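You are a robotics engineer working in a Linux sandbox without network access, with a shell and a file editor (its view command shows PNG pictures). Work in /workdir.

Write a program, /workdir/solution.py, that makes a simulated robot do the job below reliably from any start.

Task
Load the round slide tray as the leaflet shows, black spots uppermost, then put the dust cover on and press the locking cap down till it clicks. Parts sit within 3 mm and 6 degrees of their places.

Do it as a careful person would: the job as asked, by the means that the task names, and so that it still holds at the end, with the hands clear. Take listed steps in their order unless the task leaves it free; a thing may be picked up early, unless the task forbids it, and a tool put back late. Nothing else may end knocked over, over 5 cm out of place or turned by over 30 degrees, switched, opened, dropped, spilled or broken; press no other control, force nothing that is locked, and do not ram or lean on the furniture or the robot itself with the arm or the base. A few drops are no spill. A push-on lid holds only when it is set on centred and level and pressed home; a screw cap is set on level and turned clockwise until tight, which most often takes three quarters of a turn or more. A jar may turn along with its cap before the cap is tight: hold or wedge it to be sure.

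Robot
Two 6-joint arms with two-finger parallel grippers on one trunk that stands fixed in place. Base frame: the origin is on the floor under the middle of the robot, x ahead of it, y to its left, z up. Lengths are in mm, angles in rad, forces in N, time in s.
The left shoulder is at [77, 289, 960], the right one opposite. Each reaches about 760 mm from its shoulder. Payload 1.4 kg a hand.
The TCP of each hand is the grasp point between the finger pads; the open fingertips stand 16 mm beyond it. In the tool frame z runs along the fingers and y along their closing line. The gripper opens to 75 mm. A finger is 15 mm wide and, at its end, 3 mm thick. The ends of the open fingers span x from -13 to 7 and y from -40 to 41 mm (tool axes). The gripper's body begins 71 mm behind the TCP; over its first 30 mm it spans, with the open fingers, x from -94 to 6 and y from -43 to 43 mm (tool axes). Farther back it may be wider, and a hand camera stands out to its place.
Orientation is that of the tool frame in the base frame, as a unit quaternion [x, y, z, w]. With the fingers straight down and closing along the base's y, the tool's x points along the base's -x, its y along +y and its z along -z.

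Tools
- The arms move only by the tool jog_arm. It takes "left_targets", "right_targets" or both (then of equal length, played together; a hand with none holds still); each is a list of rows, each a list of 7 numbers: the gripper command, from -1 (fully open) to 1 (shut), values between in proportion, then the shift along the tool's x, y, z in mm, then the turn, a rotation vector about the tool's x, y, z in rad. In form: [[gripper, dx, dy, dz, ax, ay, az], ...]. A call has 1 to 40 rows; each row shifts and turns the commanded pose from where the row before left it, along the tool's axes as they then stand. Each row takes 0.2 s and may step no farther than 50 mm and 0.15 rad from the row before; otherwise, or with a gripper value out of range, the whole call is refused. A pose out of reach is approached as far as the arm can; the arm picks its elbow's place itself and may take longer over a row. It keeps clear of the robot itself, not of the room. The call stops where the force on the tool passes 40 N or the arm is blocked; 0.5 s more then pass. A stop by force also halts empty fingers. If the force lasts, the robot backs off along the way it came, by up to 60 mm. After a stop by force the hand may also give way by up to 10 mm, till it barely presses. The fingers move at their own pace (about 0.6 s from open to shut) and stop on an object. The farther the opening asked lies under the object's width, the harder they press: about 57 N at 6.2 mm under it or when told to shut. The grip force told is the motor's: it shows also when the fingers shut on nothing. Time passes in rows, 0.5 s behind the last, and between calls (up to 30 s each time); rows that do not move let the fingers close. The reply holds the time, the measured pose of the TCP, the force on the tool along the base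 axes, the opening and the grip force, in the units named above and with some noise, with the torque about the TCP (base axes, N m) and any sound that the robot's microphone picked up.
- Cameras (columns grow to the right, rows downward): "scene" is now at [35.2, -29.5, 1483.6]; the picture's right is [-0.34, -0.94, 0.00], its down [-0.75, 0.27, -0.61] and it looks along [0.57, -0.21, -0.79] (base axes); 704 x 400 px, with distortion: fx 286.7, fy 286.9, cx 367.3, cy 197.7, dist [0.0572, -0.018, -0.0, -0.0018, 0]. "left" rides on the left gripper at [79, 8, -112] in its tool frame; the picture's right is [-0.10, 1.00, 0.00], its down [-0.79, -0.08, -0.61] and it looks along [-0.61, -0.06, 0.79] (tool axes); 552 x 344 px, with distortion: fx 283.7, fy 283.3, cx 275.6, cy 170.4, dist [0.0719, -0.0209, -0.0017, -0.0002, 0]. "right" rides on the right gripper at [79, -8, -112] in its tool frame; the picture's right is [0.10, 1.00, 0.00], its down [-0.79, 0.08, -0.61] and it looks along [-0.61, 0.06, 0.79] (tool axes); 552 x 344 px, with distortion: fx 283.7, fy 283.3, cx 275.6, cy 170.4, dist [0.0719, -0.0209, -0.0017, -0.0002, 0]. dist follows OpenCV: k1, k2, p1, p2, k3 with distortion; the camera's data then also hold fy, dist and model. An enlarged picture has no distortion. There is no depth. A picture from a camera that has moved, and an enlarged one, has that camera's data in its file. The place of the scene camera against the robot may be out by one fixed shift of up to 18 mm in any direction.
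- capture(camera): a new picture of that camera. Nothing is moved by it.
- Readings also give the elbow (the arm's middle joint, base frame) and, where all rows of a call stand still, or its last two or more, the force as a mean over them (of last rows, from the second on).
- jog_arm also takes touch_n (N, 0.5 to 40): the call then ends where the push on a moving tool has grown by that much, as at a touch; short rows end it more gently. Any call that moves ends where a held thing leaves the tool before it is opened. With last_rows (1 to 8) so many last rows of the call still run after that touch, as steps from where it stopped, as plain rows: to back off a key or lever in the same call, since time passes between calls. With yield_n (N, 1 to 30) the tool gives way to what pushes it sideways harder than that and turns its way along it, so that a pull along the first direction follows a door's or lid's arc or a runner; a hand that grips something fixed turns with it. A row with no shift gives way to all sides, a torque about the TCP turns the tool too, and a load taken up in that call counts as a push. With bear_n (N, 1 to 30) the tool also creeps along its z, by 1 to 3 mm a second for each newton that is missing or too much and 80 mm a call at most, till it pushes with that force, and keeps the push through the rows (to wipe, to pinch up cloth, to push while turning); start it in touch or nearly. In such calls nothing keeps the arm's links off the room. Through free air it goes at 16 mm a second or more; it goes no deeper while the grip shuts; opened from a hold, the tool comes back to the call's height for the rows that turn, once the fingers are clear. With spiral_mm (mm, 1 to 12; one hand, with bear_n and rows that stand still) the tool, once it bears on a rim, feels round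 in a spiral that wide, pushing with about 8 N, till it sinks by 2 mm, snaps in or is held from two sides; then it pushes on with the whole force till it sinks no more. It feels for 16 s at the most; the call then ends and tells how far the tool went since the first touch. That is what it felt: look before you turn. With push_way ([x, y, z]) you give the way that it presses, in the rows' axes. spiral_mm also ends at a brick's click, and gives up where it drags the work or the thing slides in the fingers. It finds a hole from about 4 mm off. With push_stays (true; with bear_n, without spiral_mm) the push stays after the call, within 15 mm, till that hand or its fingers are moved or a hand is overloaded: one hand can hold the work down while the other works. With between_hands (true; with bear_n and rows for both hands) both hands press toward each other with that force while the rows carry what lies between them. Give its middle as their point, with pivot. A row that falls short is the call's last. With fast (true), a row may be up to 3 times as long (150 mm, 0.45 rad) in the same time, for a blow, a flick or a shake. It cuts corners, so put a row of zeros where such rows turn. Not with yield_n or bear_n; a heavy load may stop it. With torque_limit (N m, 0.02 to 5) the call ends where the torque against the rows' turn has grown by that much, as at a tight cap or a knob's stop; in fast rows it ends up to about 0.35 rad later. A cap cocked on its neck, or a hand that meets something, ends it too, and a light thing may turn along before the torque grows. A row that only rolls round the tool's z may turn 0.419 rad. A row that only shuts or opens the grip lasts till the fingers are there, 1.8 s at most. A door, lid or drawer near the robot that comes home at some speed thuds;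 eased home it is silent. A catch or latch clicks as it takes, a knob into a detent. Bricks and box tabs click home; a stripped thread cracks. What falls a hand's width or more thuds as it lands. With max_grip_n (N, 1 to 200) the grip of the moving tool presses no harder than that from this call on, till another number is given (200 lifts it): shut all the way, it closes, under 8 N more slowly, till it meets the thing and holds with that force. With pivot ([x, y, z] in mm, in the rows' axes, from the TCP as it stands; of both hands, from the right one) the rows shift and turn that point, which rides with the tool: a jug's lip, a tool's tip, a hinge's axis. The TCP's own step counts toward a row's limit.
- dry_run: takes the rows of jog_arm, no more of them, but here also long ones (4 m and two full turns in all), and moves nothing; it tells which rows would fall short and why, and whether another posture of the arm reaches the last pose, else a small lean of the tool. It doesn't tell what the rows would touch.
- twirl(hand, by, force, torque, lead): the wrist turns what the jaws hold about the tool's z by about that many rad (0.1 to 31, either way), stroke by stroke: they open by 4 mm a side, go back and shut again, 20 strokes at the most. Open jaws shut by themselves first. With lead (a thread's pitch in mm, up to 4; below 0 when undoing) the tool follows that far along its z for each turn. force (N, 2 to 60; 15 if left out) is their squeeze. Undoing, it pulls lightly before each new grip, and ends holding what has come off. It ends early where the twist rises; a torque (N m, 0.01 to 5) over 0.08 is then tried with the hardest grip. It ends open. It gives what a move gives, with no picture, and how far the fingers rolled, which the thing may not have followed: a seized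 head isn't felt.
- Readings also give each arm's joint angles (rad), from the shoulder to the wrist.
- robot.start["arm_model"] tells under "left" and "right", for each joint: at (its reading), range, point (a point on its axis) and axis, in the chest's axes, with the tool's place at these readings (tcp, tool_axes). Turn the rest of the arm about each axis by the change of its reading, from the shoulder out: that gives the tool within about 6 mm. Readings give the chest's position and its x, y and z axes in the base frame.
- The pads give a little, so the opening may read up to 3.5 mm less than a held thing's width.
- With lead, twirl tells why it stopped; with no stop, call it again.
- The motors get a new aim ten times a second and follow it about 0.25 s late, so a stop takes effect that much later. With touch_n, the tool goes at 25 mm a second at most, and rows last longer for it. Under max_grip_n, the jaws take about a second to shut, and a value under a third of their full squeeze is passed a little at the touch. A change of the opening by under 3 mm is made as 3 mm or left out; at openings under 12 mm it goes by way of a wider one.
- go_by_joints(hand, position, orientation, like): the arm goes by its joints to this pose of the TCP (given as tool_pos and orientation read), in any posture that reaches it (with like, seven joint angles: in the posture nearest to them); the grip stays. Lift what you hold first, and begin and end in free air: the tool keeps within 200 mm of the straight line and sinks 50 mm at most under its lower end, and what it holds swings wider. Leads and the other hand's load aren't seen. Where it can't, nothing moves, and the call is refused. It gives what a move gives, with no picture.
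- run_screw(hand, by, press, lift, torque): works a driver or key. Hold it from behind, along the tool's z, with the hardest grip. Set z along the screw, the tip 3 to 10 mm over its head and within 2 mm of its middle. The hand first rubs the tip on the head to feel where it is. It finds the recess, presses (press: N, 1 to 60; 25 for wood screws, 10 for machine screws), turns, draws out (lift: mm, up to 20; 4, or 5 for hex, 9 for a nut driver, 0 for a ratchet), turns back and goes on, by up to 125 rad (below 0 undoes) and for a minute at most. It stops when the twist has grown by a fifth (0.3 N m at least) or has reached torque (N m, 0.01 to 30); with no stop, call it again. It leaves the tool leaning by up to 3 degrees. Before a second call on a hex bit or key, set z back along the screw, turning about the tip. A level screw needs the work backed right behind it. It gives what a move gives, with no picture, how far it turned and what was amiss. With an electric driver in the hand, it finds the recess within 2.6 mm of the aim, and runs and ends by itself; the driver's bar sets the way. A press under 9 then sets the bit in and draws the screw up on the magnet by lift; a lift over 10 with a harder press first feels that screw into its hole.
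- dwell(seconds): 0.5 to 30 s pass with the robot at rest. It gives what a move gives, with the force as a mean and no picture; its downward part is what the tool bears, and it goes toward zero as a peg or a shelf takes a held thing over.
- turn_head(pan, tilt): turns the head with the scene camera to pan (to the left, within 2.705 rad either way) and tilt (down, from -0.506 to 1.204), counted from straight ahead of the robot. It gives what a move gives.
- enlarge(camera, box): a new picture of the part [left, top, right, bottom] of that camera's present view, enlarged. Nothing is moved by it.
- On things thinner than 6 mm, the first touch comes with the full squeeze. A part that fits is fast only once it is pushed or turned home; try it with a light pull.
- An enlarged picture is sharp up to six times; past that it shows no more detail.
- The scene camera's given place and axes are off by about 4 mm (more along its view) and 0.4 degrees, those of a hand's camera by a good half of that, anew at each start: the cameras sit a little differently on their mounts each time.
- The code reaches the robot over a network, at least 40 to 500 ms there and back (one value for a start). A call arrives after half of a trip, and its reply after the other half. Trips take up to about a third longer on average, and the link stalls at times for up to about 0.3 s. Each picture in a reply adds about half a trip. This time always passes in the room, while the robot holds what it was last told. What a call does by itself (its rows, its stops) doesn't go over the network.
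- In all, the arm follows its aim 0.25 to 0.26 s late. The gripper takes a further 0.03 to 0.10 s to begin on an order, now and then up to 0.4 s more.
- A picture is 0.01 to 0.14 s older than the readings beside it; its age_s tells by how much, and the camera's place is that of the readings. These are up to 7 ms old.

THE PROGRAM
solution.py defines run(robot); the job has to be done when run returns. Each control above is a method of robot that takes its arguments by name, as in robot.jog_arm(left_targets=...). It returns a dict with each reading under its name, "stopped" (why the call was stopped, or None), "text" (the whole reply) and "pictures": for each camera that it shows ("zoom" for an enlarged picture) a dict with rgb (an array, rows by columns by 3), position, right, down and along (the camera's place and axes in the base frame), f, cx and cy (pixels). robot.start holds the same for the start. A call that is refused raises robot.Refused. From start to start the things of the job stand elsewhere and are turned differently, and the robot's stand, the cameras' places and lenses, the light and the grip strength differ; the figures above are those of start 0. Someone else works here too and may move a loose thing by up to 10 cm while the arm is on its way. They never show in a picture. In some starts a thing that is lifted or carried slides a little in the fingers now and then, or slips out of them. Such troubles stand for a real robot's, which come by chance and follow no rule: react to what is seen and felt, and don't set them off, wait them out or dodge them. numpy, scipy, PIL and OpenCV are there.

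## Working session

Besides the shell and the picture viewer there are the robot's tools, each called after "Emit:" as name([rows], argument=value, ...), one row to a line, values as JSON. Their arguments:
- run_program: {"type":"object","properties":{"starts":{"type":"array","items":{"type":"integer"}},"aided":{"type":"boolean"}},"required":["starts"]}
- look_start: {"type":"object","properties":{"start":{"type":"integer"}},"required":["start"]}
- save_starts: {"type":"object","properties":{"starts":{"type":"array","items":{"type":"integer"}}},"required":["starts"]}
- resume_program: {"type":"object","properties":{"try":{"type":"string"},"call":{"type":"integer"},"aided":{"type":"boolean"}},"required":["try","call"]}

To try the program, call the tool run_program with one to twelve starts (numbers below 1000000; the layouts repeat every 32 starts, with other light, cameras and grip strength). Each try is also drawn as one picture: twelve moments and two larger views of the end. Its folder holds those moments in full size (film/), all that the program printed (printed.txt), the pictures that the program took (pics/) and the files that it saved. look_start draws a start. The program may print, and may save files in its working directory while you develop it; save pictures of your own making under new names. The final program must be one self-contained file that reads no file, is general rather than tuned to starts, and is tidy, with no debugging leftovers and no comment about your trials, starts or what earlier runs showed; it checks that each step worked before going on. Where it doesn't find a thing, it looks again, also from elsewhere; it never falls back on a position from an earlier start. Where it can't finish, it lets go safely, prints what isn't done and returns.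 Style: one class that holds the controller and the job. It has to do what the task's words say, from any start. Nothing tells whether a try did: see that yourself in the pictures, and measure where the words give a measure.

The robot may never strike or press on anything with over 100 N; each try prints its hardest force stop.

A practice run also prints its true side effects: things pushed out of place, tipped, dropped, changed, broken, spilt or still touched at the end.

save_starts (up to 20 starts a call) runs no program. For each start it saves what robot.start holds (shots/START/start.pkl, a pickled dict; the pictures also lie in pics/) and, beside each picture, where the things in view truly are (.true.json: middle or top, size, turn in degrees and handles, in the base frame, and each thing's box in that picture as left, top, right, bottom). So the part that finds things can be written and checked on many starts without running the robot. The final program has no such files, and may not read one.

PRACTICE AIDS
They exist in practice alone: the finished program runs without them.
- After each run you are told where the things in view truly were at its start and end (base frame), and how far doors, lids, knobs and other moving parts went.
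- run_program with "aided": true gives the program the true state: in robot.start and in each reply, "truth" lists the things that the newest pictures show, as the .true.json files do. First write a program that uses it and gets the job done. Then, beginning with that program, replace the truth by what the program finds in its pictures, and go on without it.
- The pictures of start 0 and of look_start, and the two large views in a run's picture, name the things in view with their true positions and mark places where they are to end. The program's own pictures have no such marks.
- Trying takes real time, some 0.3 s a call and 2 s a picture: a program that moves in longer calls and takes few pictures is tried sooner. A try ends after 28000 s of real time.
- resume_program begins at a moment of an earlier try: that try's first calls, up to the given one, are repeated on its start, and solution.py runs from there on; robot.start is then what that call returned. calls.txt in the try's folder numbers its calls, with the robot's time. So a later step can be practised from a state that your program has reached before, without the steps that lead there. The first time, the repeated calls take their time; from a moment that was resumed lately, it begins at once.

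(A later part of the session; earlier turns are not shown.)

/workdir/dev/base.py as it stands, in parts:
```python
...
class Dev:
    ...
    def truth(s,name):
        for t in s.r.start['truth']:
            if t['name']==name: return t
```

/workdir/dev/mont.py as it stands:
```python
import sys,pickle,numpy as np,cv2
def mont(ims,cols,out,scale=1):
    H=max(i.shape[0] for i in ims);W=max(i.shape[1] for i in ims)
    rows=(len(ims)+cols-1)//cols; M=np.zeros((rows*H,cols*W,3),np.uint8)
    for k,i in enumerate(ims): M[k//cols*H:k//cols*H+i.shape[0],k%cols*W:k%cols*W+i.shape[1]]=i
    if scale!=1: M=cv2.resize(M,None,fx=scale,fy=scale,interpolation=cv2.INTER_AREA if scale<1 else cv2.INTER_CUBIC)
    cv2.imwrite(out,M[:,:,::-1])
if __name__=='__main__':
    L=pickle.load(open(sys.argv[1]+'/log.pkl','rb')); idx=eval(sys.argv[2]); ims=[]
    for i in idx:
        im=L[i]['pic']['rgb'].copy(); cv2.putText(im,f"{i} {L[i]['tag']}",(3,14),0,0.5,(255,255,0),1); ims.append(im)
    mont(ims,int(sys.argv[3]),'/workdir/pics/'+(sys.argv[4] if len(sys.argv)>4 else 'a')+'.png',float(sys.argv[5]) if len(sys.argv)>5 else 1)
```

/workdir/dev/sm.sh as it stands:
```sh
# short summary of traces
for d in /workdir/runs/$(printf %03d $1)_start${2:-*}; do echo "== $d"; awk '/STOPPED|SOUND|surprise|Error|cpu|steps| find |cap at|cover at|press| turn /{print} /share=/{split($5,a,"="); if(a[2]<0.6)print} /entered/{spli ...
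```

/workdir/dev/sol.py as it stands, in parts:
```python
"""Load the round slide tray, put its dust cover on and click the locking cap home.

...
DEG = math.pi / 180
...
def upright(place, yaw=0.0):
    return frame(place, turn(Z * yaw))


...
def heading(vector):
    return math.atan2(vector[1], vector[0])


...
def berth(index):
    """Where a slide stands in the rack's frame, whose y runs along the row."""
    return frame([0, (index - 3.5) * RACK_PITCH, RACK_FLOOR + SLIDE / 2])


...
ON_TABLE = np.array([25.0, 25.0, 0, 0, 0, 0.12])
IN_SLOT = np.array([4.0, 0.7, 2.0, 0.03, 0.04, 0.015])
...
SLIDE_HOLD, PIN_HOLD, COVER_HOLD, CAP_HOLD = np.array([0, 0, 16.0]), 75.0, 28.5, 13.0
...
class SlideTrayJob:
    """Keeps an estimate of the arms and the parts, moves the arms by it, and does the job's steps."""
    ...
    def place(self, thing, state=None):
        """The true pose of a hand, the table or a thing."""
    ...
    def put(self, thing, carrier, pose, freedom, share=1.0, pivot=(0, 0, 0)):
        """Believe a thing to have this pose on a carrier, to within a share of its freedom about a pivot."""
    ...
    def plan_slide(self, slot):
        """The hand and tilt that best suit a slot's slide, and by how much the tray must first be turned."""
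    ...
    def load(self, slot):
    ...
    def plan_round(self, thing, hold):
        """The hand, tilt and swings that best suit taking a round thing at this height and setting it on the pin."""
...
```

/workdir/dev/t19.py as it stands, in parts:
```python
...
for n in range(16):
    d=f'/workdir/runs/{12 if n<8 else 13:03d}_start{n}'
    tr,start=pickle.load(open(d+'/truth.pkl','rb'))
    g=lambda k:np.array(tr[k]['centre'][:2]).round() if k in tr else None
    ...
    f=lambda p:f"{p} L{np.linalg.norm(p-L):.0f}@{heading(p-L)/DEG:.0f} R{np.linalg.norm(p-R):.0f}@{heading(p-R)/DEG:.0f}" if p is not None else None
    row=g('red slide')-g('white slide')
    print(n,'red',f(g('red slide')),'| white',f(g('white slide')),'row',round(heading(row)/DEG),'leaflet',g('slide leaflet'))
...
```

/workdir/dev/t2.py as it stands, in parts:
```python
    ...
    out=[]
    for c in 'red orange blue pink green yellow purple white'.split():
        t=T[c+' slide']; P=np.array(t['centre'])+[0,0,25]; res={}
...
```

View /workdir/pics/a.png

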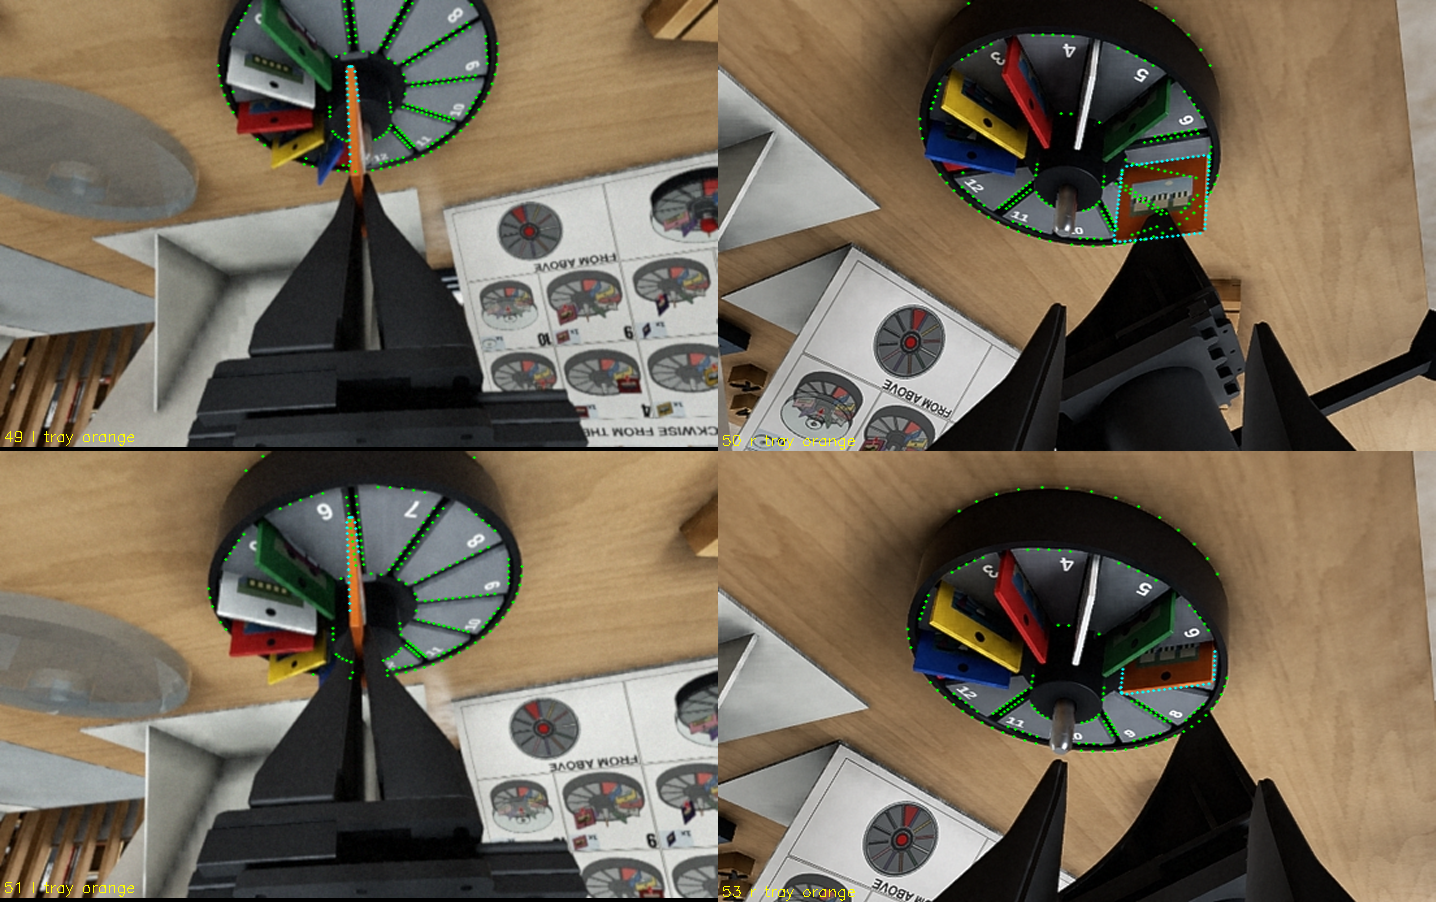

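```bash
cd /workdir; sed -n 193,210p runs/023_start2/calls.txt; cat runs/023_start*/trace.txt | grep "settle 5" | tr -d '[]' | awk '{if ($3>2.5||$3<-2.5||$4>2.5||$4<-2.5||$5>4||$5<-4) print}'; cat runs/023_start*/trace.txt | grep entered | tr -d '[]' | awk '{printf "(%s %s %s) ",$4,$5,$6}'; echo; cat runs/023_start*/trace.txt | grep seated | cut -d' ' -f4- | head -40 | column -c 200
```

```text
193 333.3 s capture
194 335.2 s jog_arm
195 336.4 s jog_arm
196 342.0 s jog_arm
197 342.1 s enlarge
198 342.6 s capture
199 343.8 s jog_arm
200 344.9 s jog_arm
201 346.6 s jog_arm
202 348.5 s jog_arm
203 349.7 s jog_arm
204 350.7 s jog_arm
205 351.7 s jog_arm
206 352.7 s jog_arm
207 353.7 s jog_arm
208 355.6 s jog_arm
209 356.8 s jog_arm
210 357.9 s jog_arm
    settle 5  3.3 -3.8  7.4  0.7 -0.8 -0.3
    settle 5 -2.1  1.2 -5.2 -0.3  0.8  0.2
    settle 5  3.7 -0.7  5.4  0.2 -0.9 -0.3
(-0.2 0.3 0.6) (0.1 -0.4 2.6) (0.1 0.1 0.4) (0. -0. 0.) (1. -0. 1.1) (0. -0. 0.8) (0. -0.4 0.7) (0.3 0.4 -0.3) (-0.2 0.1 0.3) (0.3 0.5 2.3) (1.2 -0.1 0.4) (0.5 -0.2 -0.2) (1.1 -0.3 0.9) (1.1 -0.3 5.2) (1. -0.4 1.1) (-0. 0.1 1.6) (0.9 -0.5 4.) (0.7 0.6 3.6) (0.3 -0.4 1.) (-0.2 -0.6 1.8) (0.2 -0.7 -0.4) (0.8 -1. 2.2) (0.8 -0.2 0.3) (-0.2 0.1 3.) (0.5 -0.5 4.8) (6.9 -5. 14.1) (-0.6 0.2 3.1) (0.7 -0.4 1.8) (-0.1 -0.2 0.1) (0. 1.3 1.8) (0.5 0.3 1.4) (-0. 0. 2.) (0.5 0.3 1.1) (0.8 -0.5 1.1) (0.3 -0.6 6.) (0.8 -0.4 0.8) (-0. -0.2 1.) (0.1 -0.1 0.) (0.6 1. -0.5) (-0.8 0.6 -0.1) (-0.1 0.3 1.8) bash: column: command not found
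```

```bash
cd /workdir/dev
cat > t22.py <<'E'
import pickle,numpy as np,time,sys
from sol import *
class R: pass
def job(n):
    d=f'/workdir/runs/{12 if n<8 else 13:03d}_start{n}'
    tr,start=pickle.load(open(d+'/truth.pkl','rb')); r=R(); r.start=start; j=SlideTrayJob(r)
    for k,name in (('tray','round slide tray'),('cover','dust cover'),('cap','locking cap')):
        j.put(k,'table',upright(tr[name]['centre'],(tr[name]['yaw']-90)*DEG),ON_TABLE)
    a,b=np.array(tr['red slide']['centre']),np.array(tr['white slide']['centre'])
    j.put('rack','table',upright((a+b)/2,heading(a-b)+np.pi/2),ON_TABLE)
    for i,c in enumerate('red orange blue pink green yellow purple white'.split()):
        j.racked[i]=c; j.put(c,'rack',j.place('rack')@berth(i),IN_SLOT)
    return j
if __name__=='__main__':
  for n in range(16):
    j=job(n); t=time.time(); out=[]
    for th,h in (('cover',COVER_HOLD),('cap',CAP_HOLD)):
        p=j.plan_round(th,h); out.append(p and (p[0][0],*[round(x/DEG) for x in p[1:]]))
    sl=[]
    for s in range(8):
        try: p=j.plan_slide(s); sl.append(p[0][0]+str(round(p[1]/DEG)))
        except RuntimeError: sl.append('--')
    print(n,out,*sl,round(time.time()-t,1))
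E
python3 t22.py; python3 - <<'E'
import cv2,glob
from mont import mont
import pickle
L=pickle.load(open('/workdir/runs/013_start15/log.pkl','rb'))
print([(i,e['tag']) for i,e in enumerate(L)])
mont([L[i]['view'].rgb for i in (0,3,-1,-2)],2,'/workdir/pics/a.png')
E
```

```text
0 [None, ('r', 40, 0, 0)] r25 r25 r25 r25 r25 r25 r25 r25 8.8
1 [None, ('r', 25, 0, 0)] r25 r25 r25 -- r25 r25 -- r25 5.3
2 [('r', 20, 0, 0), ('r', 20, 0, 0)] l25 l25 l25 l25 l25 l25 l25 l25 2.5
3 [('r', 15, 0, 0), ('r', 15, 0, 0)] l25 l25 l25 l25 l25 l25 l25 l25 2.5
4 [('r', 15, 0, 0), ('r', 15, 0, 0)] l30 l30 l30 l30 l30 l30 l30 l30 2.5
5 [('r', 15, 0, 0), ('r', 25, 0, 0)] l25 l25 l25 l25 l30 l25 l25 l25 2.7
6 [None, ('r', 35, 0, 0)] r30 r30 r30 r35 r30 r30 r30 r30 8.2
7 [('r', 15, 0, 0), ('r', 15, -30, 0)] r35 l30 r30 l40 l30 r30 l30 r35 3.3
8 [('r', 15, 0, 0), ('r', 35, 0, 0)] r35 l30 r30 l30 r40 r30 l30 r35 4.3
9 [('r', 15, 0, 0), ('r', 15, 0, 0)] l45 l45 l45 l45 l45 l45 l45 l45 3.0
10 [('r', 15, 0, 0), ('r', 20, 0, 0)] l25 l25 l25 l25 l25 l25 l25 l25 2.4
11 [('r', 15, 0, 0), ('r', 20, 0, 0)] l35 l35 l35 l35 l35 l35 l45 l35 2.6
12 [('r', 15, 0, 0), ('r', 15, 0, 0)] r50 l30 r45 l30 l30 r45 l30 l30 2.4
13 [('r', 15, 0, 0), ('r', 15, 0, 0)] l25 l25 r30 l25 l25 r30 l25 l25 2.5
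14 [('r', 15, 0, 0), ('r', 15, 0, 0)] l25 l25 l25 l25 l25 l25 l25 l25 2.1
15 [('r', 5, 60, 0), ('r', 15, 60, 0)] l30 l35 l30 l55 l30 l30 l45 l30 2.3
[(0, 'full'), (1, 'round slide tray'), (2, 'slide sorter'), (3, 'dust cover'), (4, 'locking cap'), (5, ' tray'), (6, ' tray'), (7, ' tray'), (8, 'slide sorter'), (9, 'slide sorter'), (10, ' tray'), (11, ' tray'), (12, ' tray'), (13, 'locking cap'), (14, 'dust cover'), (15, 'dust cover')]
```

View /workdir/pics/a.png

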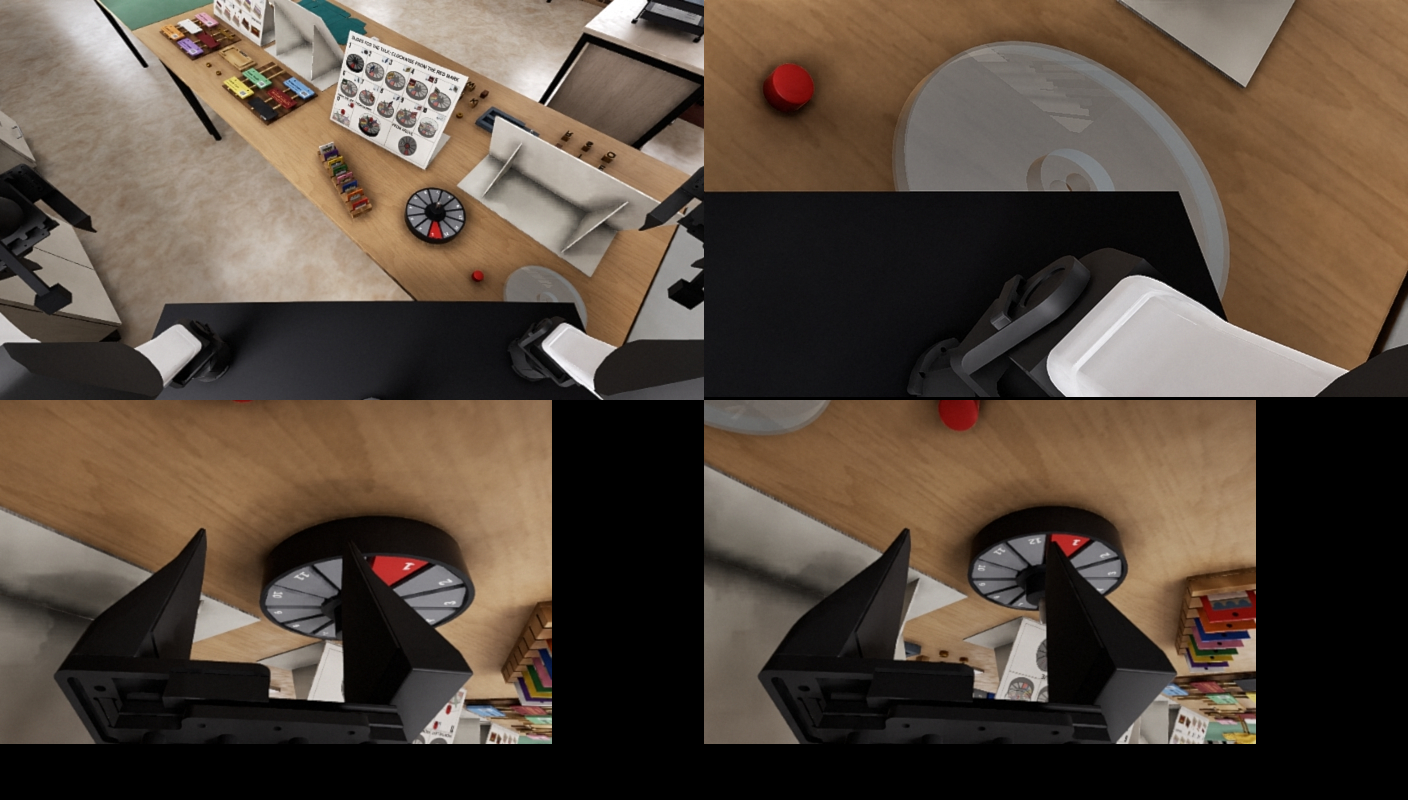

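```bash
cd /workdir/dev; ls; wc -l p*.py wrap.py; cat build.sh; cat p1_geom.py
```

```text
__pycache__
base.py
build.sh
cal5.pkl
data.py
kin.py
mont.py
p1_geom.py
p2_models.py
p3_arm.py
p4_ctrl.py
p5_job.py
sag.pkl
show.py
sm.sh
sol.py
sol_v1.py
t1.py
t10.py
t11.py
t12.py
t13.py
t14.py
t15.py
t16.py
t17.py
t18.py
t19.py
t2.py
t20.py
t21.py
t22.py
t3.py
t4.py
t5.py
t6.py
t7.py
t8.py
t9.py
vis.py
wrap.py
  386 p1_geom.py
  150 p2_models.py
   73 p3_arm.py
  448 p4_ctrl.py
  275 p5_job.py
   66 wrap.py
 1398 total
cd /workdir/dev; cat p[0-9]_*.py > sol.py
"""Load the round slide tray, put its dust cover on and click the locking cap home.

Lengths are in mm and angles in rad; a pose is a 4 x 4 matrix. The arms are soft and their
readings are some degrees off, so every grasp and every placing is aimed by fitting a model
of the part to a picture from the camera of the hand that does it.
"""
import math
from types import SimpleNamespace

import cv2
import numpy as np
from scipy.optimize import linear_sum_assignment
from scipy.spatial.transform import Rotation

# The leaflet's order, clockwise from the red mark.
ORDER = ("blue", "yellow", "red", "white", "green", "orange", "purple", "pink")

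# Sizes of the parts; heights count from the table.
TABLE = 740.0
SLIDE, SLIDE_THICK = 50.0, 3.0
TRAY_R, TRAY_TOP, RIM_R, RIM_TOP = 88.0, 31.2, 83.0, 33.2
SLOT_R, SLOT_HALF, SLOT_FLOOR, PITCH = 57.0, 2.05, 6.0, math.pi / 6
HUB_R, HUB_TOP, PIN_R, PIN_TOP = 19.8, 57.2, 6.0, 88.0
RACK_PITCH, RACK_TOP, RACK_HALF, RACK_FLOOR, RACK_GAP = 36.0, 22.0, 33.0, 6.0, 4.6
COVER_R, COVER_TOP, KNOB_R, KNOB_TOP = 92.2, 18.0, 20.0, 34.0
CAP_R, CAP_TOP = 12.8, 21.0

# The tints that edges are sought by; an edge's layer is its tint's number here, 0 is brightness.
TINTS = {"bright": None, "blue": (36, 66, 142), "yellow": (209, 180, 50), "red": (130, 23, 20),
         "white": (220, 215, 215), "green": (46, 110, 58), "orange": (180, 92, 34), "purple": (88, 48, 132),
         "pink": (208, 134, 157), "any": None, "clear": (122, 118, 116), "wood": (163, 127, 89)}
LAYERS = list(TINTS)

X, Y, Z = np.eye(3)
SLIDE_HALF, FILM_HALF = np.array([SLIDE, SLIDE_THICK, SLIDE]) / 2, np.array([18, 2.4, 13])
DEG = math.pi / 180
PROBE = np.array([0.1] * 3 + [0.001] * 3)


# ---------------------------------------------------------------- geometry

def turn(vector):
    return cv2.Rodrigues(np.asarray(vector, float))[0]


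def turn_of(rotation):
    return Rotation.from_matrix(rotation).as_rotvec()


def frame(place=(0, 0, 0), rotation=np.eye(3)):
    pose = np.eye(4)
    pose[:3, :3], pose[:3, 3] = rotation, place
    return pose


def nudge(step):
    """The pose of a small shift and turn, given as six numbers."""
    return frame(step[:3], turn(step[3:6]))


def step_of(pose):
    return np.r_[pose[:3, 3], turn_of(pose[:3, :3])]


def inverse(pose):
    return frame(-pose[:3, :3].T @ pose[:3, 3], pose[:3, :3].T)


def apply(pose, points):
    return np.asarray(points, float) @ pose[:3, :3].T + pose[:3, 3]


def upright(place, yaw=0.0):
    return frame(place, turn(Z * yaw))


def raised(pose, height):
    return frame(Z * height) @ pose


def backed(pose, length):
    """A tool's pose, drawn back along its fingers."""
    return pose @ frame(-Z * length)


def heading(vector):
    return math.atan2(vector[1], vector[0])


def wrap(angle):
    return (angle + math.pi) % math.tau - math.pi


def unit(vector):
    return vector / np.linalg.norm(vector, axis=-1, keepdims=True)


def radial(angles):
    return np.stack([np.cos(angles), np.sin(angles), np.zeros_like(angles)], -1)


def pointing(azimuth, tilt):
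    """Fingers down, then leant by tilt so that they point towards azimuth."""
    return turn(Z * azimuth) @ turn(-Y * tilt) @ np.diag([-1.0, 1.0, -1.0])


def square(rotation):
    u, _, v = np.linalg.svd(rotation)
    return u @ v


# ---------------------------------------------------------------- cameras

def make_view(picture):
    axes = square(np.c_[picture["right"], picture["down"], picture["along"]])
    return SimpleNamespace(
        rgb=picture["rgb"], pose=frame(picture["position"], axes),
        f=np.array([picture["f"], picture.get("fy", picture["f"])]),
        c=np.array([picture["cx"], picture["cy"]]),
        dist=np.array(picture.get("dist", np.zeros(5)), float),
        smooth=cv2.GaussianBlur(picture["rgb"].astype(np.float32), (0, 0), 0.7),
        clear=np.ones(picture["rgb"].shape[:2], np.uint8), layers={})


def hue(rgb):
    """A colour's shares of red, green and blue; the darkest count as grey."""
    rgb = np.asarray(rgb, np.float32) + 5
    return rgb / rgb.sum(-1, keepdims=True)


def layer(view, name):
    """A picture's brightness (1 if well lit), or its likeness (0 to 1) to a tint or to any but wood."""
    if name not in view.layers:
        value = view.smooth.max(2)
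        if name == "bright":
            image = value / np.percentile(value, 70)
        elif name == "any":
            image = 1 - layer(view, "wood")
        else:
            tint = hue(TINTS[name])
            apart = max(0.11, np.linalg.norm(tint - hue(TINTS["wood"])))
            lit = np.clip((value - 50) / (150 if name == "white" else 30), 0, 1) if apart < 0.13 else 1
            image = np.exp(-np.square(hue(view.smooth) - tint).sum(2) / (0.7 * apart) ** 2) * lit
        view.layers[name] = image.astype(np.float32)
    return view.layers[name]


def project(view, points):
    local = (np.asarray(points, float) - view.pose[:3, 3]) @ view.pose[:3, :3]
    depth = np.maximum(local[..., 2], 1.0)
    x, y = local[..., 0] / depth, local[..., 1] / depth
    k1, k2, p1, p2, k3 = view.dist
    r = np.minimum(x * x + y * y, 2.4)
    gain = 1 + r * (k1 + r * (k2 + r * k3))
    return np.stack([x * gain + 2 * p1 * x * y + p2 * (r + 2 * x * x),
                     y * gain + p1 * (r + 2 * y * y) + 2 * p2 * x * y], -1) * view.f + view.c


def on_level(view, pixels, height):
    """Where the rays through these pixels meet a level plane."""
    matrix = np.array([[view.f[0], 0, view.c[0]], [0, view.f[1], view.c[1]], [0, 0, 1]])
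    flat = cv2.undistortPoints(np.asarray(pixels, float).reshape(-1, 1, 2), matrix, view.dist)
    rays = np.c_[flat.reshape(-1, 2), np.ones(len(flat))] @ view.pose[:3, :3].T
    return view.pose[:3, 3] + rays * ((height - view.pose[2, 3]) / rays[:, 2:])


def sample(image, pixels, method=cv2.INTER_LINEAR):
    """The picture's values at these pixels; 0 outside of it."""
    pixels = np.asarray(pixels, np.float32)
    if not pixels.size:
        return np.zeros(pixels.shape[:-1] + image.shape[2:], image.dtype)
    rows = pixels.reshape(len(pixels), -1, 2)
    return cv2.remap(image, rows, None, method).reshape(pixels.shape[:-1] + image.shape[2:])


def in_sight(view, points):
    return sample(view.clear, project(view, points), cv2.INTER_NEAREST) > 0


def hand_pieces(width):
    """Corners of the convex pieces of a gripper that is open so wide, in its tool frame."""
    outline = ((16, -7, 3), (0, -19, 7), (-40, -55, 18), (-66, -97, 25))
    pieces = [np.array([(x, side * (width / 2 + y), z) for z, back, thick in outline[i:i + 2]
                        for x in (6, back) for y in (0, thick)])
              for side in (1, -1) for i in range(3)]
    reach = max(52, width / 2 + 25)
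    pieces.append(np.array([(x, y, z) for x in (-97, 10) for y in (-reach, reach) for z in (-62, -95)]))
    return pieces


def blank(view, points, margin):
    """Mark the outline round these points as hidden."""
    hull = cv2.convexHull(np.clip(project(view, points), -4000, 4000).astype(np.int32))
    cv2.fillConvexPoly(view.clear, hull, 0)
    if margin:
        cv2.polylines(view.clear, [hull], True, 0, 2 * margin)


# ---------------------------------------------------------------- fitting edges

def edge_set(points, along, rising, tint="bright"):
    """Points on edges, each with the edge's direction and the side on which its layer rises."""
    points = np.asarray(points, float).reshape(-1, 3)
    spread = [np.broadcast_to(v, points.shape) for v in (along, rising)]
    return np.c_[points, spread[0], spread[1], np.full(len(points), LAYERS.index(tint))]


def edge_normals(view, pose, edges):
    """Where the edge points lie in the picture, and which way their layers rise there."""
    points = apply(pose, edges[:, :3])
    pixels = project(view, points)
    along = unit(project(view, points + 0.5 * edges[:, 3:6] @ pose[:3, :3].T) - pixels + 1e-9)
    normal = np.c_[-along[:, 1], along[:, 0]]
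    rising = project(view, points + 0.5 * edges[:, 6:9] @ pose[:3, :3].T) - pixels
    return pixels, normal * np.where((rising * normal).sum(1) < 0, -1, 1)[:, None]


def seek_edges(view, pose, edges, reach):
    """Search across each edge for the sharpest step at which its layer rises."""
    pixels, normal = edge_normals(view, pose, edges)
    offsets = np.arange(-reach - 1, reach + 1.01, 0.5)
    path = pixels[:, None] + offsets[:, None] * normal[:, None]
    rise, gate = np.zeros((2, len(edges), len(offsets) - 2))
    for index in np.unique(edges[:, 9]).astype(int):
        chosen, image = edges[:, 9] == index, layer(view, LAYERS[index])
        if index == 0:
            profile = sample(image, path[chosen])
            rise[chosen], gate[chosen] = profile[:, 2:] - profile[:, :-2], 1
        else:
            profile, inner, step = sample(view.smooth, path[chosen]) / 220, path[chosen, 1:-1], normal[chosen, None]
            rise[chosen] = np.linalg.norm(profile[:, 2:] - profile[:, :-2], axis=2)
            gate[chosen] = np.clip(2.5 * (sample(image, inner + 1.6 * step) - sample(image, inner - 2.2 * step)), 0, 1)
    clear = sample(view.clear, path, cv2.INTER_NEAREST) > 0
    rise[~(clear[:, 2:] & clear[:, :-2])] = -1
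    peaks = (rise[:, 1:-1] >= np.maximum(rise[:, :-2], rise[:, 2:])) & (np.minimum(rise[:, :-2], rise[:, 2:]) > 0)
    merit = peaks * rise[:, 1:-1] * gate[:, 1:-1]
    rows, best = np.arange(len(edges)), (merit * (1 - 0.35 * (offsets[2:-2] / reach) ** 2)).argmax(1)
    low, top, high = (rise[rows, best + i] for i in range(3))
    offset = offsets[best + 2] + 0.25 * (low - high) / np.minimum(low - 2 * top + high, -1e-9)
    seen = clear[:, len(offsets) // 2]
    found = seen & (merit[rows, best] > np.where(edges[:, 9] == 0, 0.035, 0.012))
    return pixels + np.where(found, offset, 0)[:, None] * normal, normal, found, seen


def fit_edges(view, pose, model, reaches, expected, weight):
    """Move a pose until the model's edges lie on the picture's.

    model(eye) gives the edges seen from a point of the thing's frame; weight (6 x 6) holds the
    pose to the expected one. Blur may move all edges alike, which is fitted too. The result
    tells how many edge points agree, what share that is of those in sight, and how firmly they
    fix each of the six directions.
    """
    nudges = [nudge(row) for row in np.diag(PROBE)]
    for reach in reaches:
        edges = model(apply(inverse(pose), view.pose[:3, 3]))
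        targets, normal, found, seen = seek_edges(view, pose, edges, reach)
        if found.sum() < 8:
            return SimpleNamespace(pose=pose, agree=0, share=0.0, seen=seen.sum())
        points, targets, normal = edges[found, :3], targets[found], normal[found]

        def misses(trial):
            return ((project(view, apply(trial, points)) - targets) * normal).sum(1)

        scale, blur = max(0.7, reach / 3.5), 0.0
        for soft in (2 * scale, 1.4 * scale, scale, scale):
            miss = misses(pose)
            slope = np.stack([misses(pose @ small) - miss for small in nudges], 1) / PROBE
            trust = 1 / (soft * (1 + ((miss - blur) / soft) ** 2)) ** 2
            common = trust / (trust.sum() + 0.4 ** -2)
            blur = common @ miss
            firmness = slope.T @ (trust[:, None] * (slope - common @ slope))
            pull = slope.T @ (trust * (miss - blur)) + weight @ step_of(inverse(expected) @ pose)
            pose = pose @ nudge(-np.linalg.solve(firmness + weight, pull))
    agree = int((np.abs(misses(pose) - np.clip(blur, -0.5, 0.5)) < 0.9).sum())
    return SimpleNamespace(pose=pose, agree=agree, share=agree / seen.sum(), seen=seen.sum(), firmness=firmness)


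def likely_shifts(view, pose, model, spread, count):
    """Poses within this spread (6 x 6) that move the whole outline onto the picture's edges."""
    edges = model(apply(inverse(pose), view.pose[:3, 3]))
    edges = edges[::max(1, len(edges) // 160)]
    pixels, normal = edge_normals(view, pose, edges)
    middle = edges[:, :3].mean(0)
    slope = np.stack([project(view, apply(pose @ nudge(row), middle)) - project(view, apply(pose, middle))
                      for row in np.diag(PROBE)], 1) / PROBE
    scatter = slope @ spread @ slope.T
    reach = int(min(90, 3.2 * math.sqrt(scatter.diagonal().max()))) // 2 * 2 + 2
    steps = np.arange(-reach, reach + 1, 2)
    shifts = np.stack(np.meshgrid(steps, steps, indexing="ij"), -1)
    places = np.rint(pixels).astype(int) + shifts[:, :, None]
    column = np.clip(places[..., 0], 0, view.clear.shape[1] - 1)
    row = np.clip(places[..., 1], 0, view.clear.shape[0] - 1)
    clear = cv2.erode(view.clear, np.ones((5, 5)), borderValue=0)
    score = np.zeros(shifts.shape[:2], np.float32)
    for index in np.unique(edges[:, 9]).astype(int):
        chosen = edges[:, 9] == index
        down, right = (g * clear for g in np.gradient(cv2.GaussianBlur(layer(view, LAYERS[index]), (0, 0), 1.6)))
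        at = row[..., chosen], column[..., chosen]
        score += np.tanh(20 * (right[at] * normal[chosen, 0] + down[at] * normal[chosen, 1])).sum(-1)
    tops = score >= cv2.dilate(score, np.ones((5, 5)))
    best = shifts[tops][np.argsort(-score[tops])[:count]]
    return [pose @ nudge(spread @ slope.T @ np.linalg.solve(scatter, shift)) for shift in best]


def match(view, expected, model, spread, good=0.75):
    """The best fit of a model within this spread (6 x 6) of its expected pose."""
    weight = np.linalg.inv(spread)
    fits = [fit_edges(view, expected, model, (6, 4, 3, 2), expected, weight)]
    if fits[0].share < good:
        fits += [fit_edges(view, start, model, (9, 7, 5, 4, 3, 2, 2), expected, weight)
                 for start in likely_shifts(view, expected, model, spread, 5)]
    return max(fits, key=lambda fit: fit.agree * fit.share)


def behind_post(points, eye, radius, top):
    """Whether an upright post on the frame's origin hides these points."""
    way = eye - points
    last = np.clip((top - points[:, 2]) / np.maximum(way[:, 2], 1e-6), 0, 1)
    nearest = np.clip(-(points[:, :2] * way[:, :2]).sum(1) / (way[:, :2] ** 2).sum(1), 0, last)
    gap = np.linalg.norm(points[:, :2] + nearest[:, None] * way[:, :2], axis=1)
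    return (gap < radius) & (points[:, 2] < top)


def behind_box(points, eye, half):
    """Whether a box of these half sizes about the frame's origin hides these points."""
    way = eye - points + 1e-9
    first, second = (-half - points) / way, (half - points) / way
    enter, leave = np.minimum(first, second).max(1), np.maximum(first, second).min(1)
    return (enter < leave) & (leave > 0) & (enter < 1)


def behind_slide(points, eye, slide, margin=2.0):
    back = inverse(slide)
    return behind_box(apply(back, points), apply(back, eye), SLIDE_HALF + margin)


def post_sides(eye, radius, heights, outward=1, tint="bright"):
    """The two upright outlines of a post on the frame's origin."""
    spread = math.acos(min(1.0, radius / math.hypot(eye[0], eye[1])))
    sides = radial(heading(eye) + np.array([spread, -spread]))
    return np.vstack([edge_set(side * radius + np.outer(heights, Z), Z, outward * side, tint) for side in sides])


def ring_edges(eye, radius, height, facing, count=72, outward=1, tint="bright"):
    """The part of a level ring whose outside faces the eye by a cosine within this range."""
    out = radial((np.arange(count) + 0.5) * math.tau / count)
    cosine = (unit((eye - out * radius) * [1, 1, 0]) * out).sum(1)
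    out = out[(cosine >= facing[0]) & (cosine <= facing[1])]
    return edge_set(out * radius + Z * height, np.cross(Z, out), outward * out, tint)


# ---------------------------------------------------------------- the tray

def seat(slot):
    """Where a slide stands in the tray's frame; slot 0 is the first, and x points to the hub."""
    return upright(radial(np.array(-slot * PITCH)) * SLOT_R + Z * (SLOT_FLOOR + SLIDE / 2), math.pi - slot * PITCH)


def tray_edges(eye, loaded=()):
    parts = [ring_edges(eye, TRAY_R, RIM_TOP, (-1, -0.1)), ring_edges(eye, TRAY_R, 0, (0.4, 1), 48)]
    for slot in range(12):
        out = radial(np.array(-slot * PITCH))
        across = np.cross(Z, out)
        slant = eye @ across / max(eye[2] - TRAY_TOP, 1.0)
        line = np.outer(np.arange(36.0, 78, 4), out)
        for side in (1, -1) if slot not in loaded else ():
            if side * slant > 0.59:
                parts.append(edge_set(line + side * 3.4 * across + Z * TRAY_TOP, out, side * across))
            elif side * slant > -1.1:
                parts.append(edge_set(line + side * SLOT_HALF * across + Z * (TRAY_TOP - 2.3), out, side * across))
        if eye @ out > 31.2 - 0.5 * (eye[2] - TRAY_TOP):
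            parts.append(edge_set(31.2 * out + np.outer([-5.5, 5.5], across) + Z * TRAY_TOP, across, out))
        out = radial(np.array((0.5 - slot) * PITCH))
        across = np.cross(Z, out)
        chord = 81.8 * out + np.outer([-10.0, -5, 0, 5, 10], across) + Z * TRAY_TOP
        lip = chord + (eye - chord) * (RIM_TOP - TRAY_TOP) / max(eye[2] - TRAY_TOP, 1.0)
        hidden = np.linalg.norm(lip[:, :2], axis=1) > RIM_R
        lip = unit(lip[hidden] * [1, 1, 0])
        parts += [edge_set(chord[~hidden], across, -out), edge_set(lip * RIM_R + Z * RIM_TOP, np.cross(Z, lip), -lip)]
    edges = np.vstack(parts)
    edges = edges[~behind_post(edges[:, :3], eye, HUB_R + 2, HUB_TOP + 2)]
    edges = np.vstack([edges, ring_edges(eye, HUB_R, HUB_TOP, (-1, -0.3), 36), post_sides(eye, HUB_R, [44, 48, 52])])
    hidden = behind_post(edges[:, :3], eye, PIN_R + 2, PIN_TOP + 2)
    for slot in loaded:
        hidden |= behind_slide(edges[:, :3], eye, seat(slot))
    return edges[~hidden]
```

```bash
cd /workdir/dev; cat p2_models.py; cat p3_arm.py
```

```text
# ---------------------------------------------------------------- slides, rack, cover and cap

def slide_edges(eye, colour):
    """The outline of a slide, which is thin along its y, less what lies close behind its film."""
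    half, axes, parts = SLIDE_HALF, np.eye(3), []
    for along in range(3):
        first, second = (along + 1) % 3, (along + 2) % 3
        line = np.outer([-0.6, 0, 0.6] if along == 1 else np.arange(-22.5, 23, 3), axes[along])
        for one, other in ((1, 1), (1, -1), (-1, 1), (-1, -1)):
            shown = one * eye[first] > half[first], other * eye[second] > half[second]
            if shown[0] != shown[1]:
                corner = one * half[first] * axes[first] + other * half[second] * axes[second]
                inward = -other * axes[second] if shown[0] else -one * axes[first]
                parts.append(edge_set(line + corner, axes[along], inward, colour))
    edges = np.vstack(parts)
    return edges[~behind_box(edges[:, :3], eye, FILM_HALF)]


def moved(pose, edges):
    return np.c_[apply(pose, edges[:, :3]), edges[:, 3:6] @ pose[:3, :3].T, edges[:, 6:9] @ pose[:3, :3].T, edges[:, 9]]


def berth(index):
    """Where a slide stands in the rack's frame, whose y runs along the row."""
    return frame([0, (index - 3.5) * RACK_PITCH, RACK_FLOOR + SLIDE / 2])


def rack_edges(eye, racked):
    """The rack's slots and the slides in it; racked gives the tint for each slot that has one."""
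    near = math.copysign(RACK_HALF, eye[0])
    parts = []
    for index in range(8):
        for side in (1, -1):
            y = berth(index)[1, 3] + side * RACK_GAP / 2
            tops = [-30.0, 30.0] if index in racked else np.arange(-30, 31, 7.5)
            parts.append(edge_set([(x, y, RACK_TOP) for x in tops], X, side * Y))
            if abs(eye[0]) > RACK_HALF + 0.25 * eye[2]:
                parts.append(edge_set([(near, y, z) for z in (10, 14, 18)], Z, side * Y))
    for index, tint in racked.items():
        edges = moved(berth(index), slide_edges(eye - berth(index)[:3, 3], tint))
        parts.append(edges[edges[:, 2] > RACK_TOP + 2][::2])
    edges = np.vstack(parts)
    for index in racked:
        own = np.abs(edges[:, 1] - berth(index)[1, 3]) < SLIDE_THICK / 2 + 0.1
        edges = edges[own | ~behind_slide(edges[:, :3], eye, berth(index), 1.0)]
    return edges


def drum_edges(eye, radius, bottom, top, count, tint):
    """The outline of an upright drum of this tint."""
    heights = np.linspace(bottom, top, 6)[1:-1]
    far, near = (top, bottom) if eye[2] > top else (bottom, top)
    return np.vstack([ring_edges(eye, radius, far, (-1, -0.15), count, -1, tint),
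                      ring_edges(eye, radius, near, (0.15, 1), count, -1, tint),
                      post_sides(eye, radius, heights, -1, tint)])


def cover_edges(eye):
    return drum_edges(eye, COVER_R, 0, COVER_TOP, 96, "clear")


def cap_edges(eye):
    return drum_edges(eye, CAP_R, 0.6, CAP_TOP - 0.5, 36, "red")


def corners(thing):
    """The corners of a box round a thing, in its frame."""
    x, y, low, high = {"tray": (TRAY_R, TRAY_R, 0, HUB_TOP), "rack": (RACK_HALF, 142, 0, RACK_FLOOR + SLIDE),
                       "cover": (COVER_R, COVER_R, 0, COVER_TOP), "cap": (CAP_R, CAP_R, 0, CAP_TOP)
                       }.get(thing, (SLIDE / 2, SLIDE_THICK / 2, -SLIDE / 2, SLIDE / 2))
    return np.array([(a, b, c) for a in (-x, x) for b in (-y, y) for c in (low, high)])


# ---------------------------------------------------------------- searching the table

def ring(radius, height, count=16):
    return radial(np.arange(count) * math.tau / count) * radius + Z * height


def pattern(thing, racked=()):
    """What a thing on the table looks like from afar: (layer, points, weight), and the turns to try."""
    if thing == "tray":
        return [("bright", ring(84, RIM_TOP), -1.5), ("bright", ring(22, TRAY_TOP, 8), -0.7),
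                ("wood", ring(60, TRAY_TOP), -1), ("wood", ring(120, 0), 1), ("bright", ring(60, TRAY_TOP), 0.7)], [0]
    if thing == "cover":
        return [("clear", np.vstack([ring(45, COVER_TOP, 8), ring(80, COVER_TOP)]), 1), ("wood", ring(112, 0), 1),
                ("wood", ring(80, COVER_TOP), -0.5), ("clear", ring(112, 0), -1)], [0]
    if thing == "cap":
        return [("red", ring(6, CAP_TOP - 4, 6), 1.5), ("wood", ring(32, 0, 12), 1), ("red", ring(32, 0, 12), -1)], [0]
    if thing != "rack":
        return [(thing, ring(22, SLIDE_THICK), 2), (thing, ring(45, 0), -2), ("wood", ring(45, 0), 0.3)], [0]
    around = [(x, y, 0) for x in (-62, 62) for y in np.linspace(-140, 140, 6)]
    around += [(x, y, 0) for x in (-20, 20) for y in (-158, 158)]
    slots = [(x, (i - 3.5) * RACK_PITCH, RACK_TOP) for i in range(8) for x in (-28, 0, 28)]
    blocks = [(x, (i - 3) * RACK_PITCH, RACK_TOP) for i in range(7) for x in (-28, 28)]
    parts = [("wood", around, 3), ("bright", slots, -2), ("bright", blocks, 1), ("wood", blocks, 1)]
    parts += [(tint, apply(berth(i), [(x, 0, 22) for x in (-18, 0, 18)]), 0.2) for i, tint in racked.items()]
    return parts, np.arange(-90, 90 if "any" in racked.values() else 270, 3) * DEG


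def search(view, parts, yaws, centre, half, count, cell=3.0):
    """The poses, best first, at which a pattern matches within a square on the table."""
    edge = int(160 / cell)
    steps = (np.arange(2 * (int(half / cell) + edge) + 1) - int(half / cell) - edge) * cell
    grid = np.stack(np.meshgrid(centre[0] + steps, centre[1] + steps, [centre[2]], indexing="ij"), -1)[:, :, 0]
    size, maps = len(steps) - 2 * edge, {}
    for name, points, _ in parts:
        for height in {round(point[2]) for point in points}:
            if (name, height) not in maps:
                image = np.minimum(layer(view, name), 1.0)
                maps[name, height] = cv2.GaussianBlur(sample(image, project(view, grid + Z * height)), (0, 0), 0.7)
    best, best_yaw = np.full((size, size), -9, np.float32), np.zeros((size, size))
    for yaw in yaws:
        score = np.zeros((size, size), np.float32)
        for name, points, weight in parts:
            for point in apply(upright(0 * Z, yaw), points):
                row, column = np.rint(point[:2] / cell).astype(int) + edge
                score += weight / len(points) * maps[name, round(point[2])][row:row + size, column:column + size]
        best_yaw[score > best] = yaw
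        best = np.maximum(best, score)
    grid = grid[edge:-edge, edge:-edge]
    tops = (best >= cv2.dilate(best, np.ones((13, 13)))) & in_sight(view, grid)
    return [upright(grid[tops][i], best_yaw[tops][i]) for i in np.argsort(-best[tops])[:count]]


def tinted(view, tint, points):
    """How much of a tint the picture shows at those of these points that are in sight."""
    seen = in_sight(view, points)
    return sample(layer(view, tint), project(view, points))[seen].mean() if seen.any() else 0.0


def slide_shows(view, pose, colour):
    """How much of its colour a slide with this pose shows along its top."""
    return tinted(view, colour, apply(pose, [(x, 0, SLIDE / 2 - 0.7) for x in np.linspace(-20, 20, 9)]))


def tray_steps(view, pose, loaded):
    """By how many slots this pose of the tray must be turned to have the red mark and the slides right."""
    mark = np.vstack([radial(np.array([0.3, 0.5, 0.7]) * PITCH) * r for r in (48, 56, 64)]) + Z * TRAY_TOP
    scores = []
    for steps in range(12):
        trial = pose @ upright(0 * Z, steps * PITCH)
        eye, points = apply(inverse(trial), view.pose[:3, 3]), mark
        for slot in loaded:
            points = points[~behind_slide(points, eye, seat(slot))]
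        scores.append(tinted(view, "red", apply(trial, points)) * len(points) / 4.5 + 0.7 * (steps == 0)
                      + sum(slide_shows(view, trial @ seat(slot), ORDER[slot]) for slot in loaded))
    return int(np.argmax(scores))


# ---------------------------------------------------------------- the arms

JOINTS = [0, 1, 3, 4, 5, 6]

# The point of the tool that takes hold.
PINCH = np.array([0.0, 0.0, 11.0])
# Balls (x, y, z, radius) that enclose a hand with its camera and wrist, in the tool frame.
HAND_BALLS = np.array([(-3, 0, 0, 14), (-25, 0, -35, 32), (-44, 0, -85, 56), (-44, 0, -140, 45), (-44, 0, -190, 50),
                       (-44, 0, -240, 50), (35, 0, -120, 22), (79, 0, -112, 20)], float)
# The front corner of the plate that the arms stand on.
PLATE = np.array([152.0, 405.0, 900.0])


def make_arm(start, hand):
    model = start["arm_model"][hand]
    chest = frame(start["chest position"], square(np.array(start["chest axes"]).T))
    return SimpleNamespace(
        at=np.array(model["at"])[JOINTS], limits=np.array(model["range"])[JOINTS],
        points=apply(chest, np.array(model["point"])[JOINTS]),
        axes=unit(np.array(model["axis"])[JOINTS]) @ chest[:3, :3].T,
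        tool=chest @ frame(model["tcp"], square(np.array(model["tool_axes"]).T)))


def forward(arm, joints):
    """The tool's pose, and how it shifts and turns with each joint."""
    pose, points, axes = np.eye(4), np.zeros((6, 3)), np.zeros((6, 3))
    for i, (point, axis) in enumerate(zip(arm.points, arm.axes)):
        points[i], axes[i] = apply(pose, point), pose[:3, :3] @ axis
        rotation = turn(axis * (joints[i] - arm.at[i]))
        pose = pose @ frame(point - rotation @ point, rotation)
    pose = pose @ arm.tool
    return pose, np.vstack([np.cross(axes, pose[:3, 3] - points).T, axes.T])


def solve_joints(arm, pose, guess=None):
    """Joint angles for a pose of the tool, with the elbow up; None if it is out of reach."""
    if guess is None:
        guess = [heading(pose[:3, 3] - arm.points[0]) * arm.axes[0, 2], 0.8, 1.2, 0.7, 1.57, 0.0]
    joints, scale = np.array(guess, float), np.array([1.0] * 3 + [200.0] * 3)
    for _ in range(30):
        now, slope = forward(arm, joints)
        miss = np.r_[pose[:3, 3] - now[:3, 3], turn_of(pose[:3, :3] @ now[:3, :3].T)] * scale
        if np.linalg.norm(miss) < 0.05:
            return joints
        slope = slope * scale[:, None]
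        step = np.linalg.solve(slope.T @ slope + 20 * np.eye(6), slope.T @ miss)
        joints = joints + step * min(1, 0.5 / np.abs(step).max())
        joints[2] = max(joints[2], 0.28)
    return None


def hand_gap(first, second):
    """The free space between two hands with these poses."""
    apart = np.linalg.norm(apply(first, HAND_BALLS[:, :3])[:, None] - apply(second, HAND_BALLS[:, :3]), axis=2)
    return (apart - HAND_BALLS[:, 3:] - HAND_BALLS[:, 3]).min()


def taking(point, azimuth, tilt):
    """The pose of a tool that takes hold at this point."""
    return frame(point, pointing(azimuth, tilt)) @ frame(-PINCH)


def eased(count):
    """Shares of a way, in so many steps, with a soft start and end."""
    even = np.arange(1, count + 1) / count
    return even if count < 3 else 0.35 * even + 0.65 * (1 - np.cos(math.pi * even)) / 2


def between(first, last, share):
    step = step_of(inverse(first) @ last)
    return first @ nudge(step * share)
```

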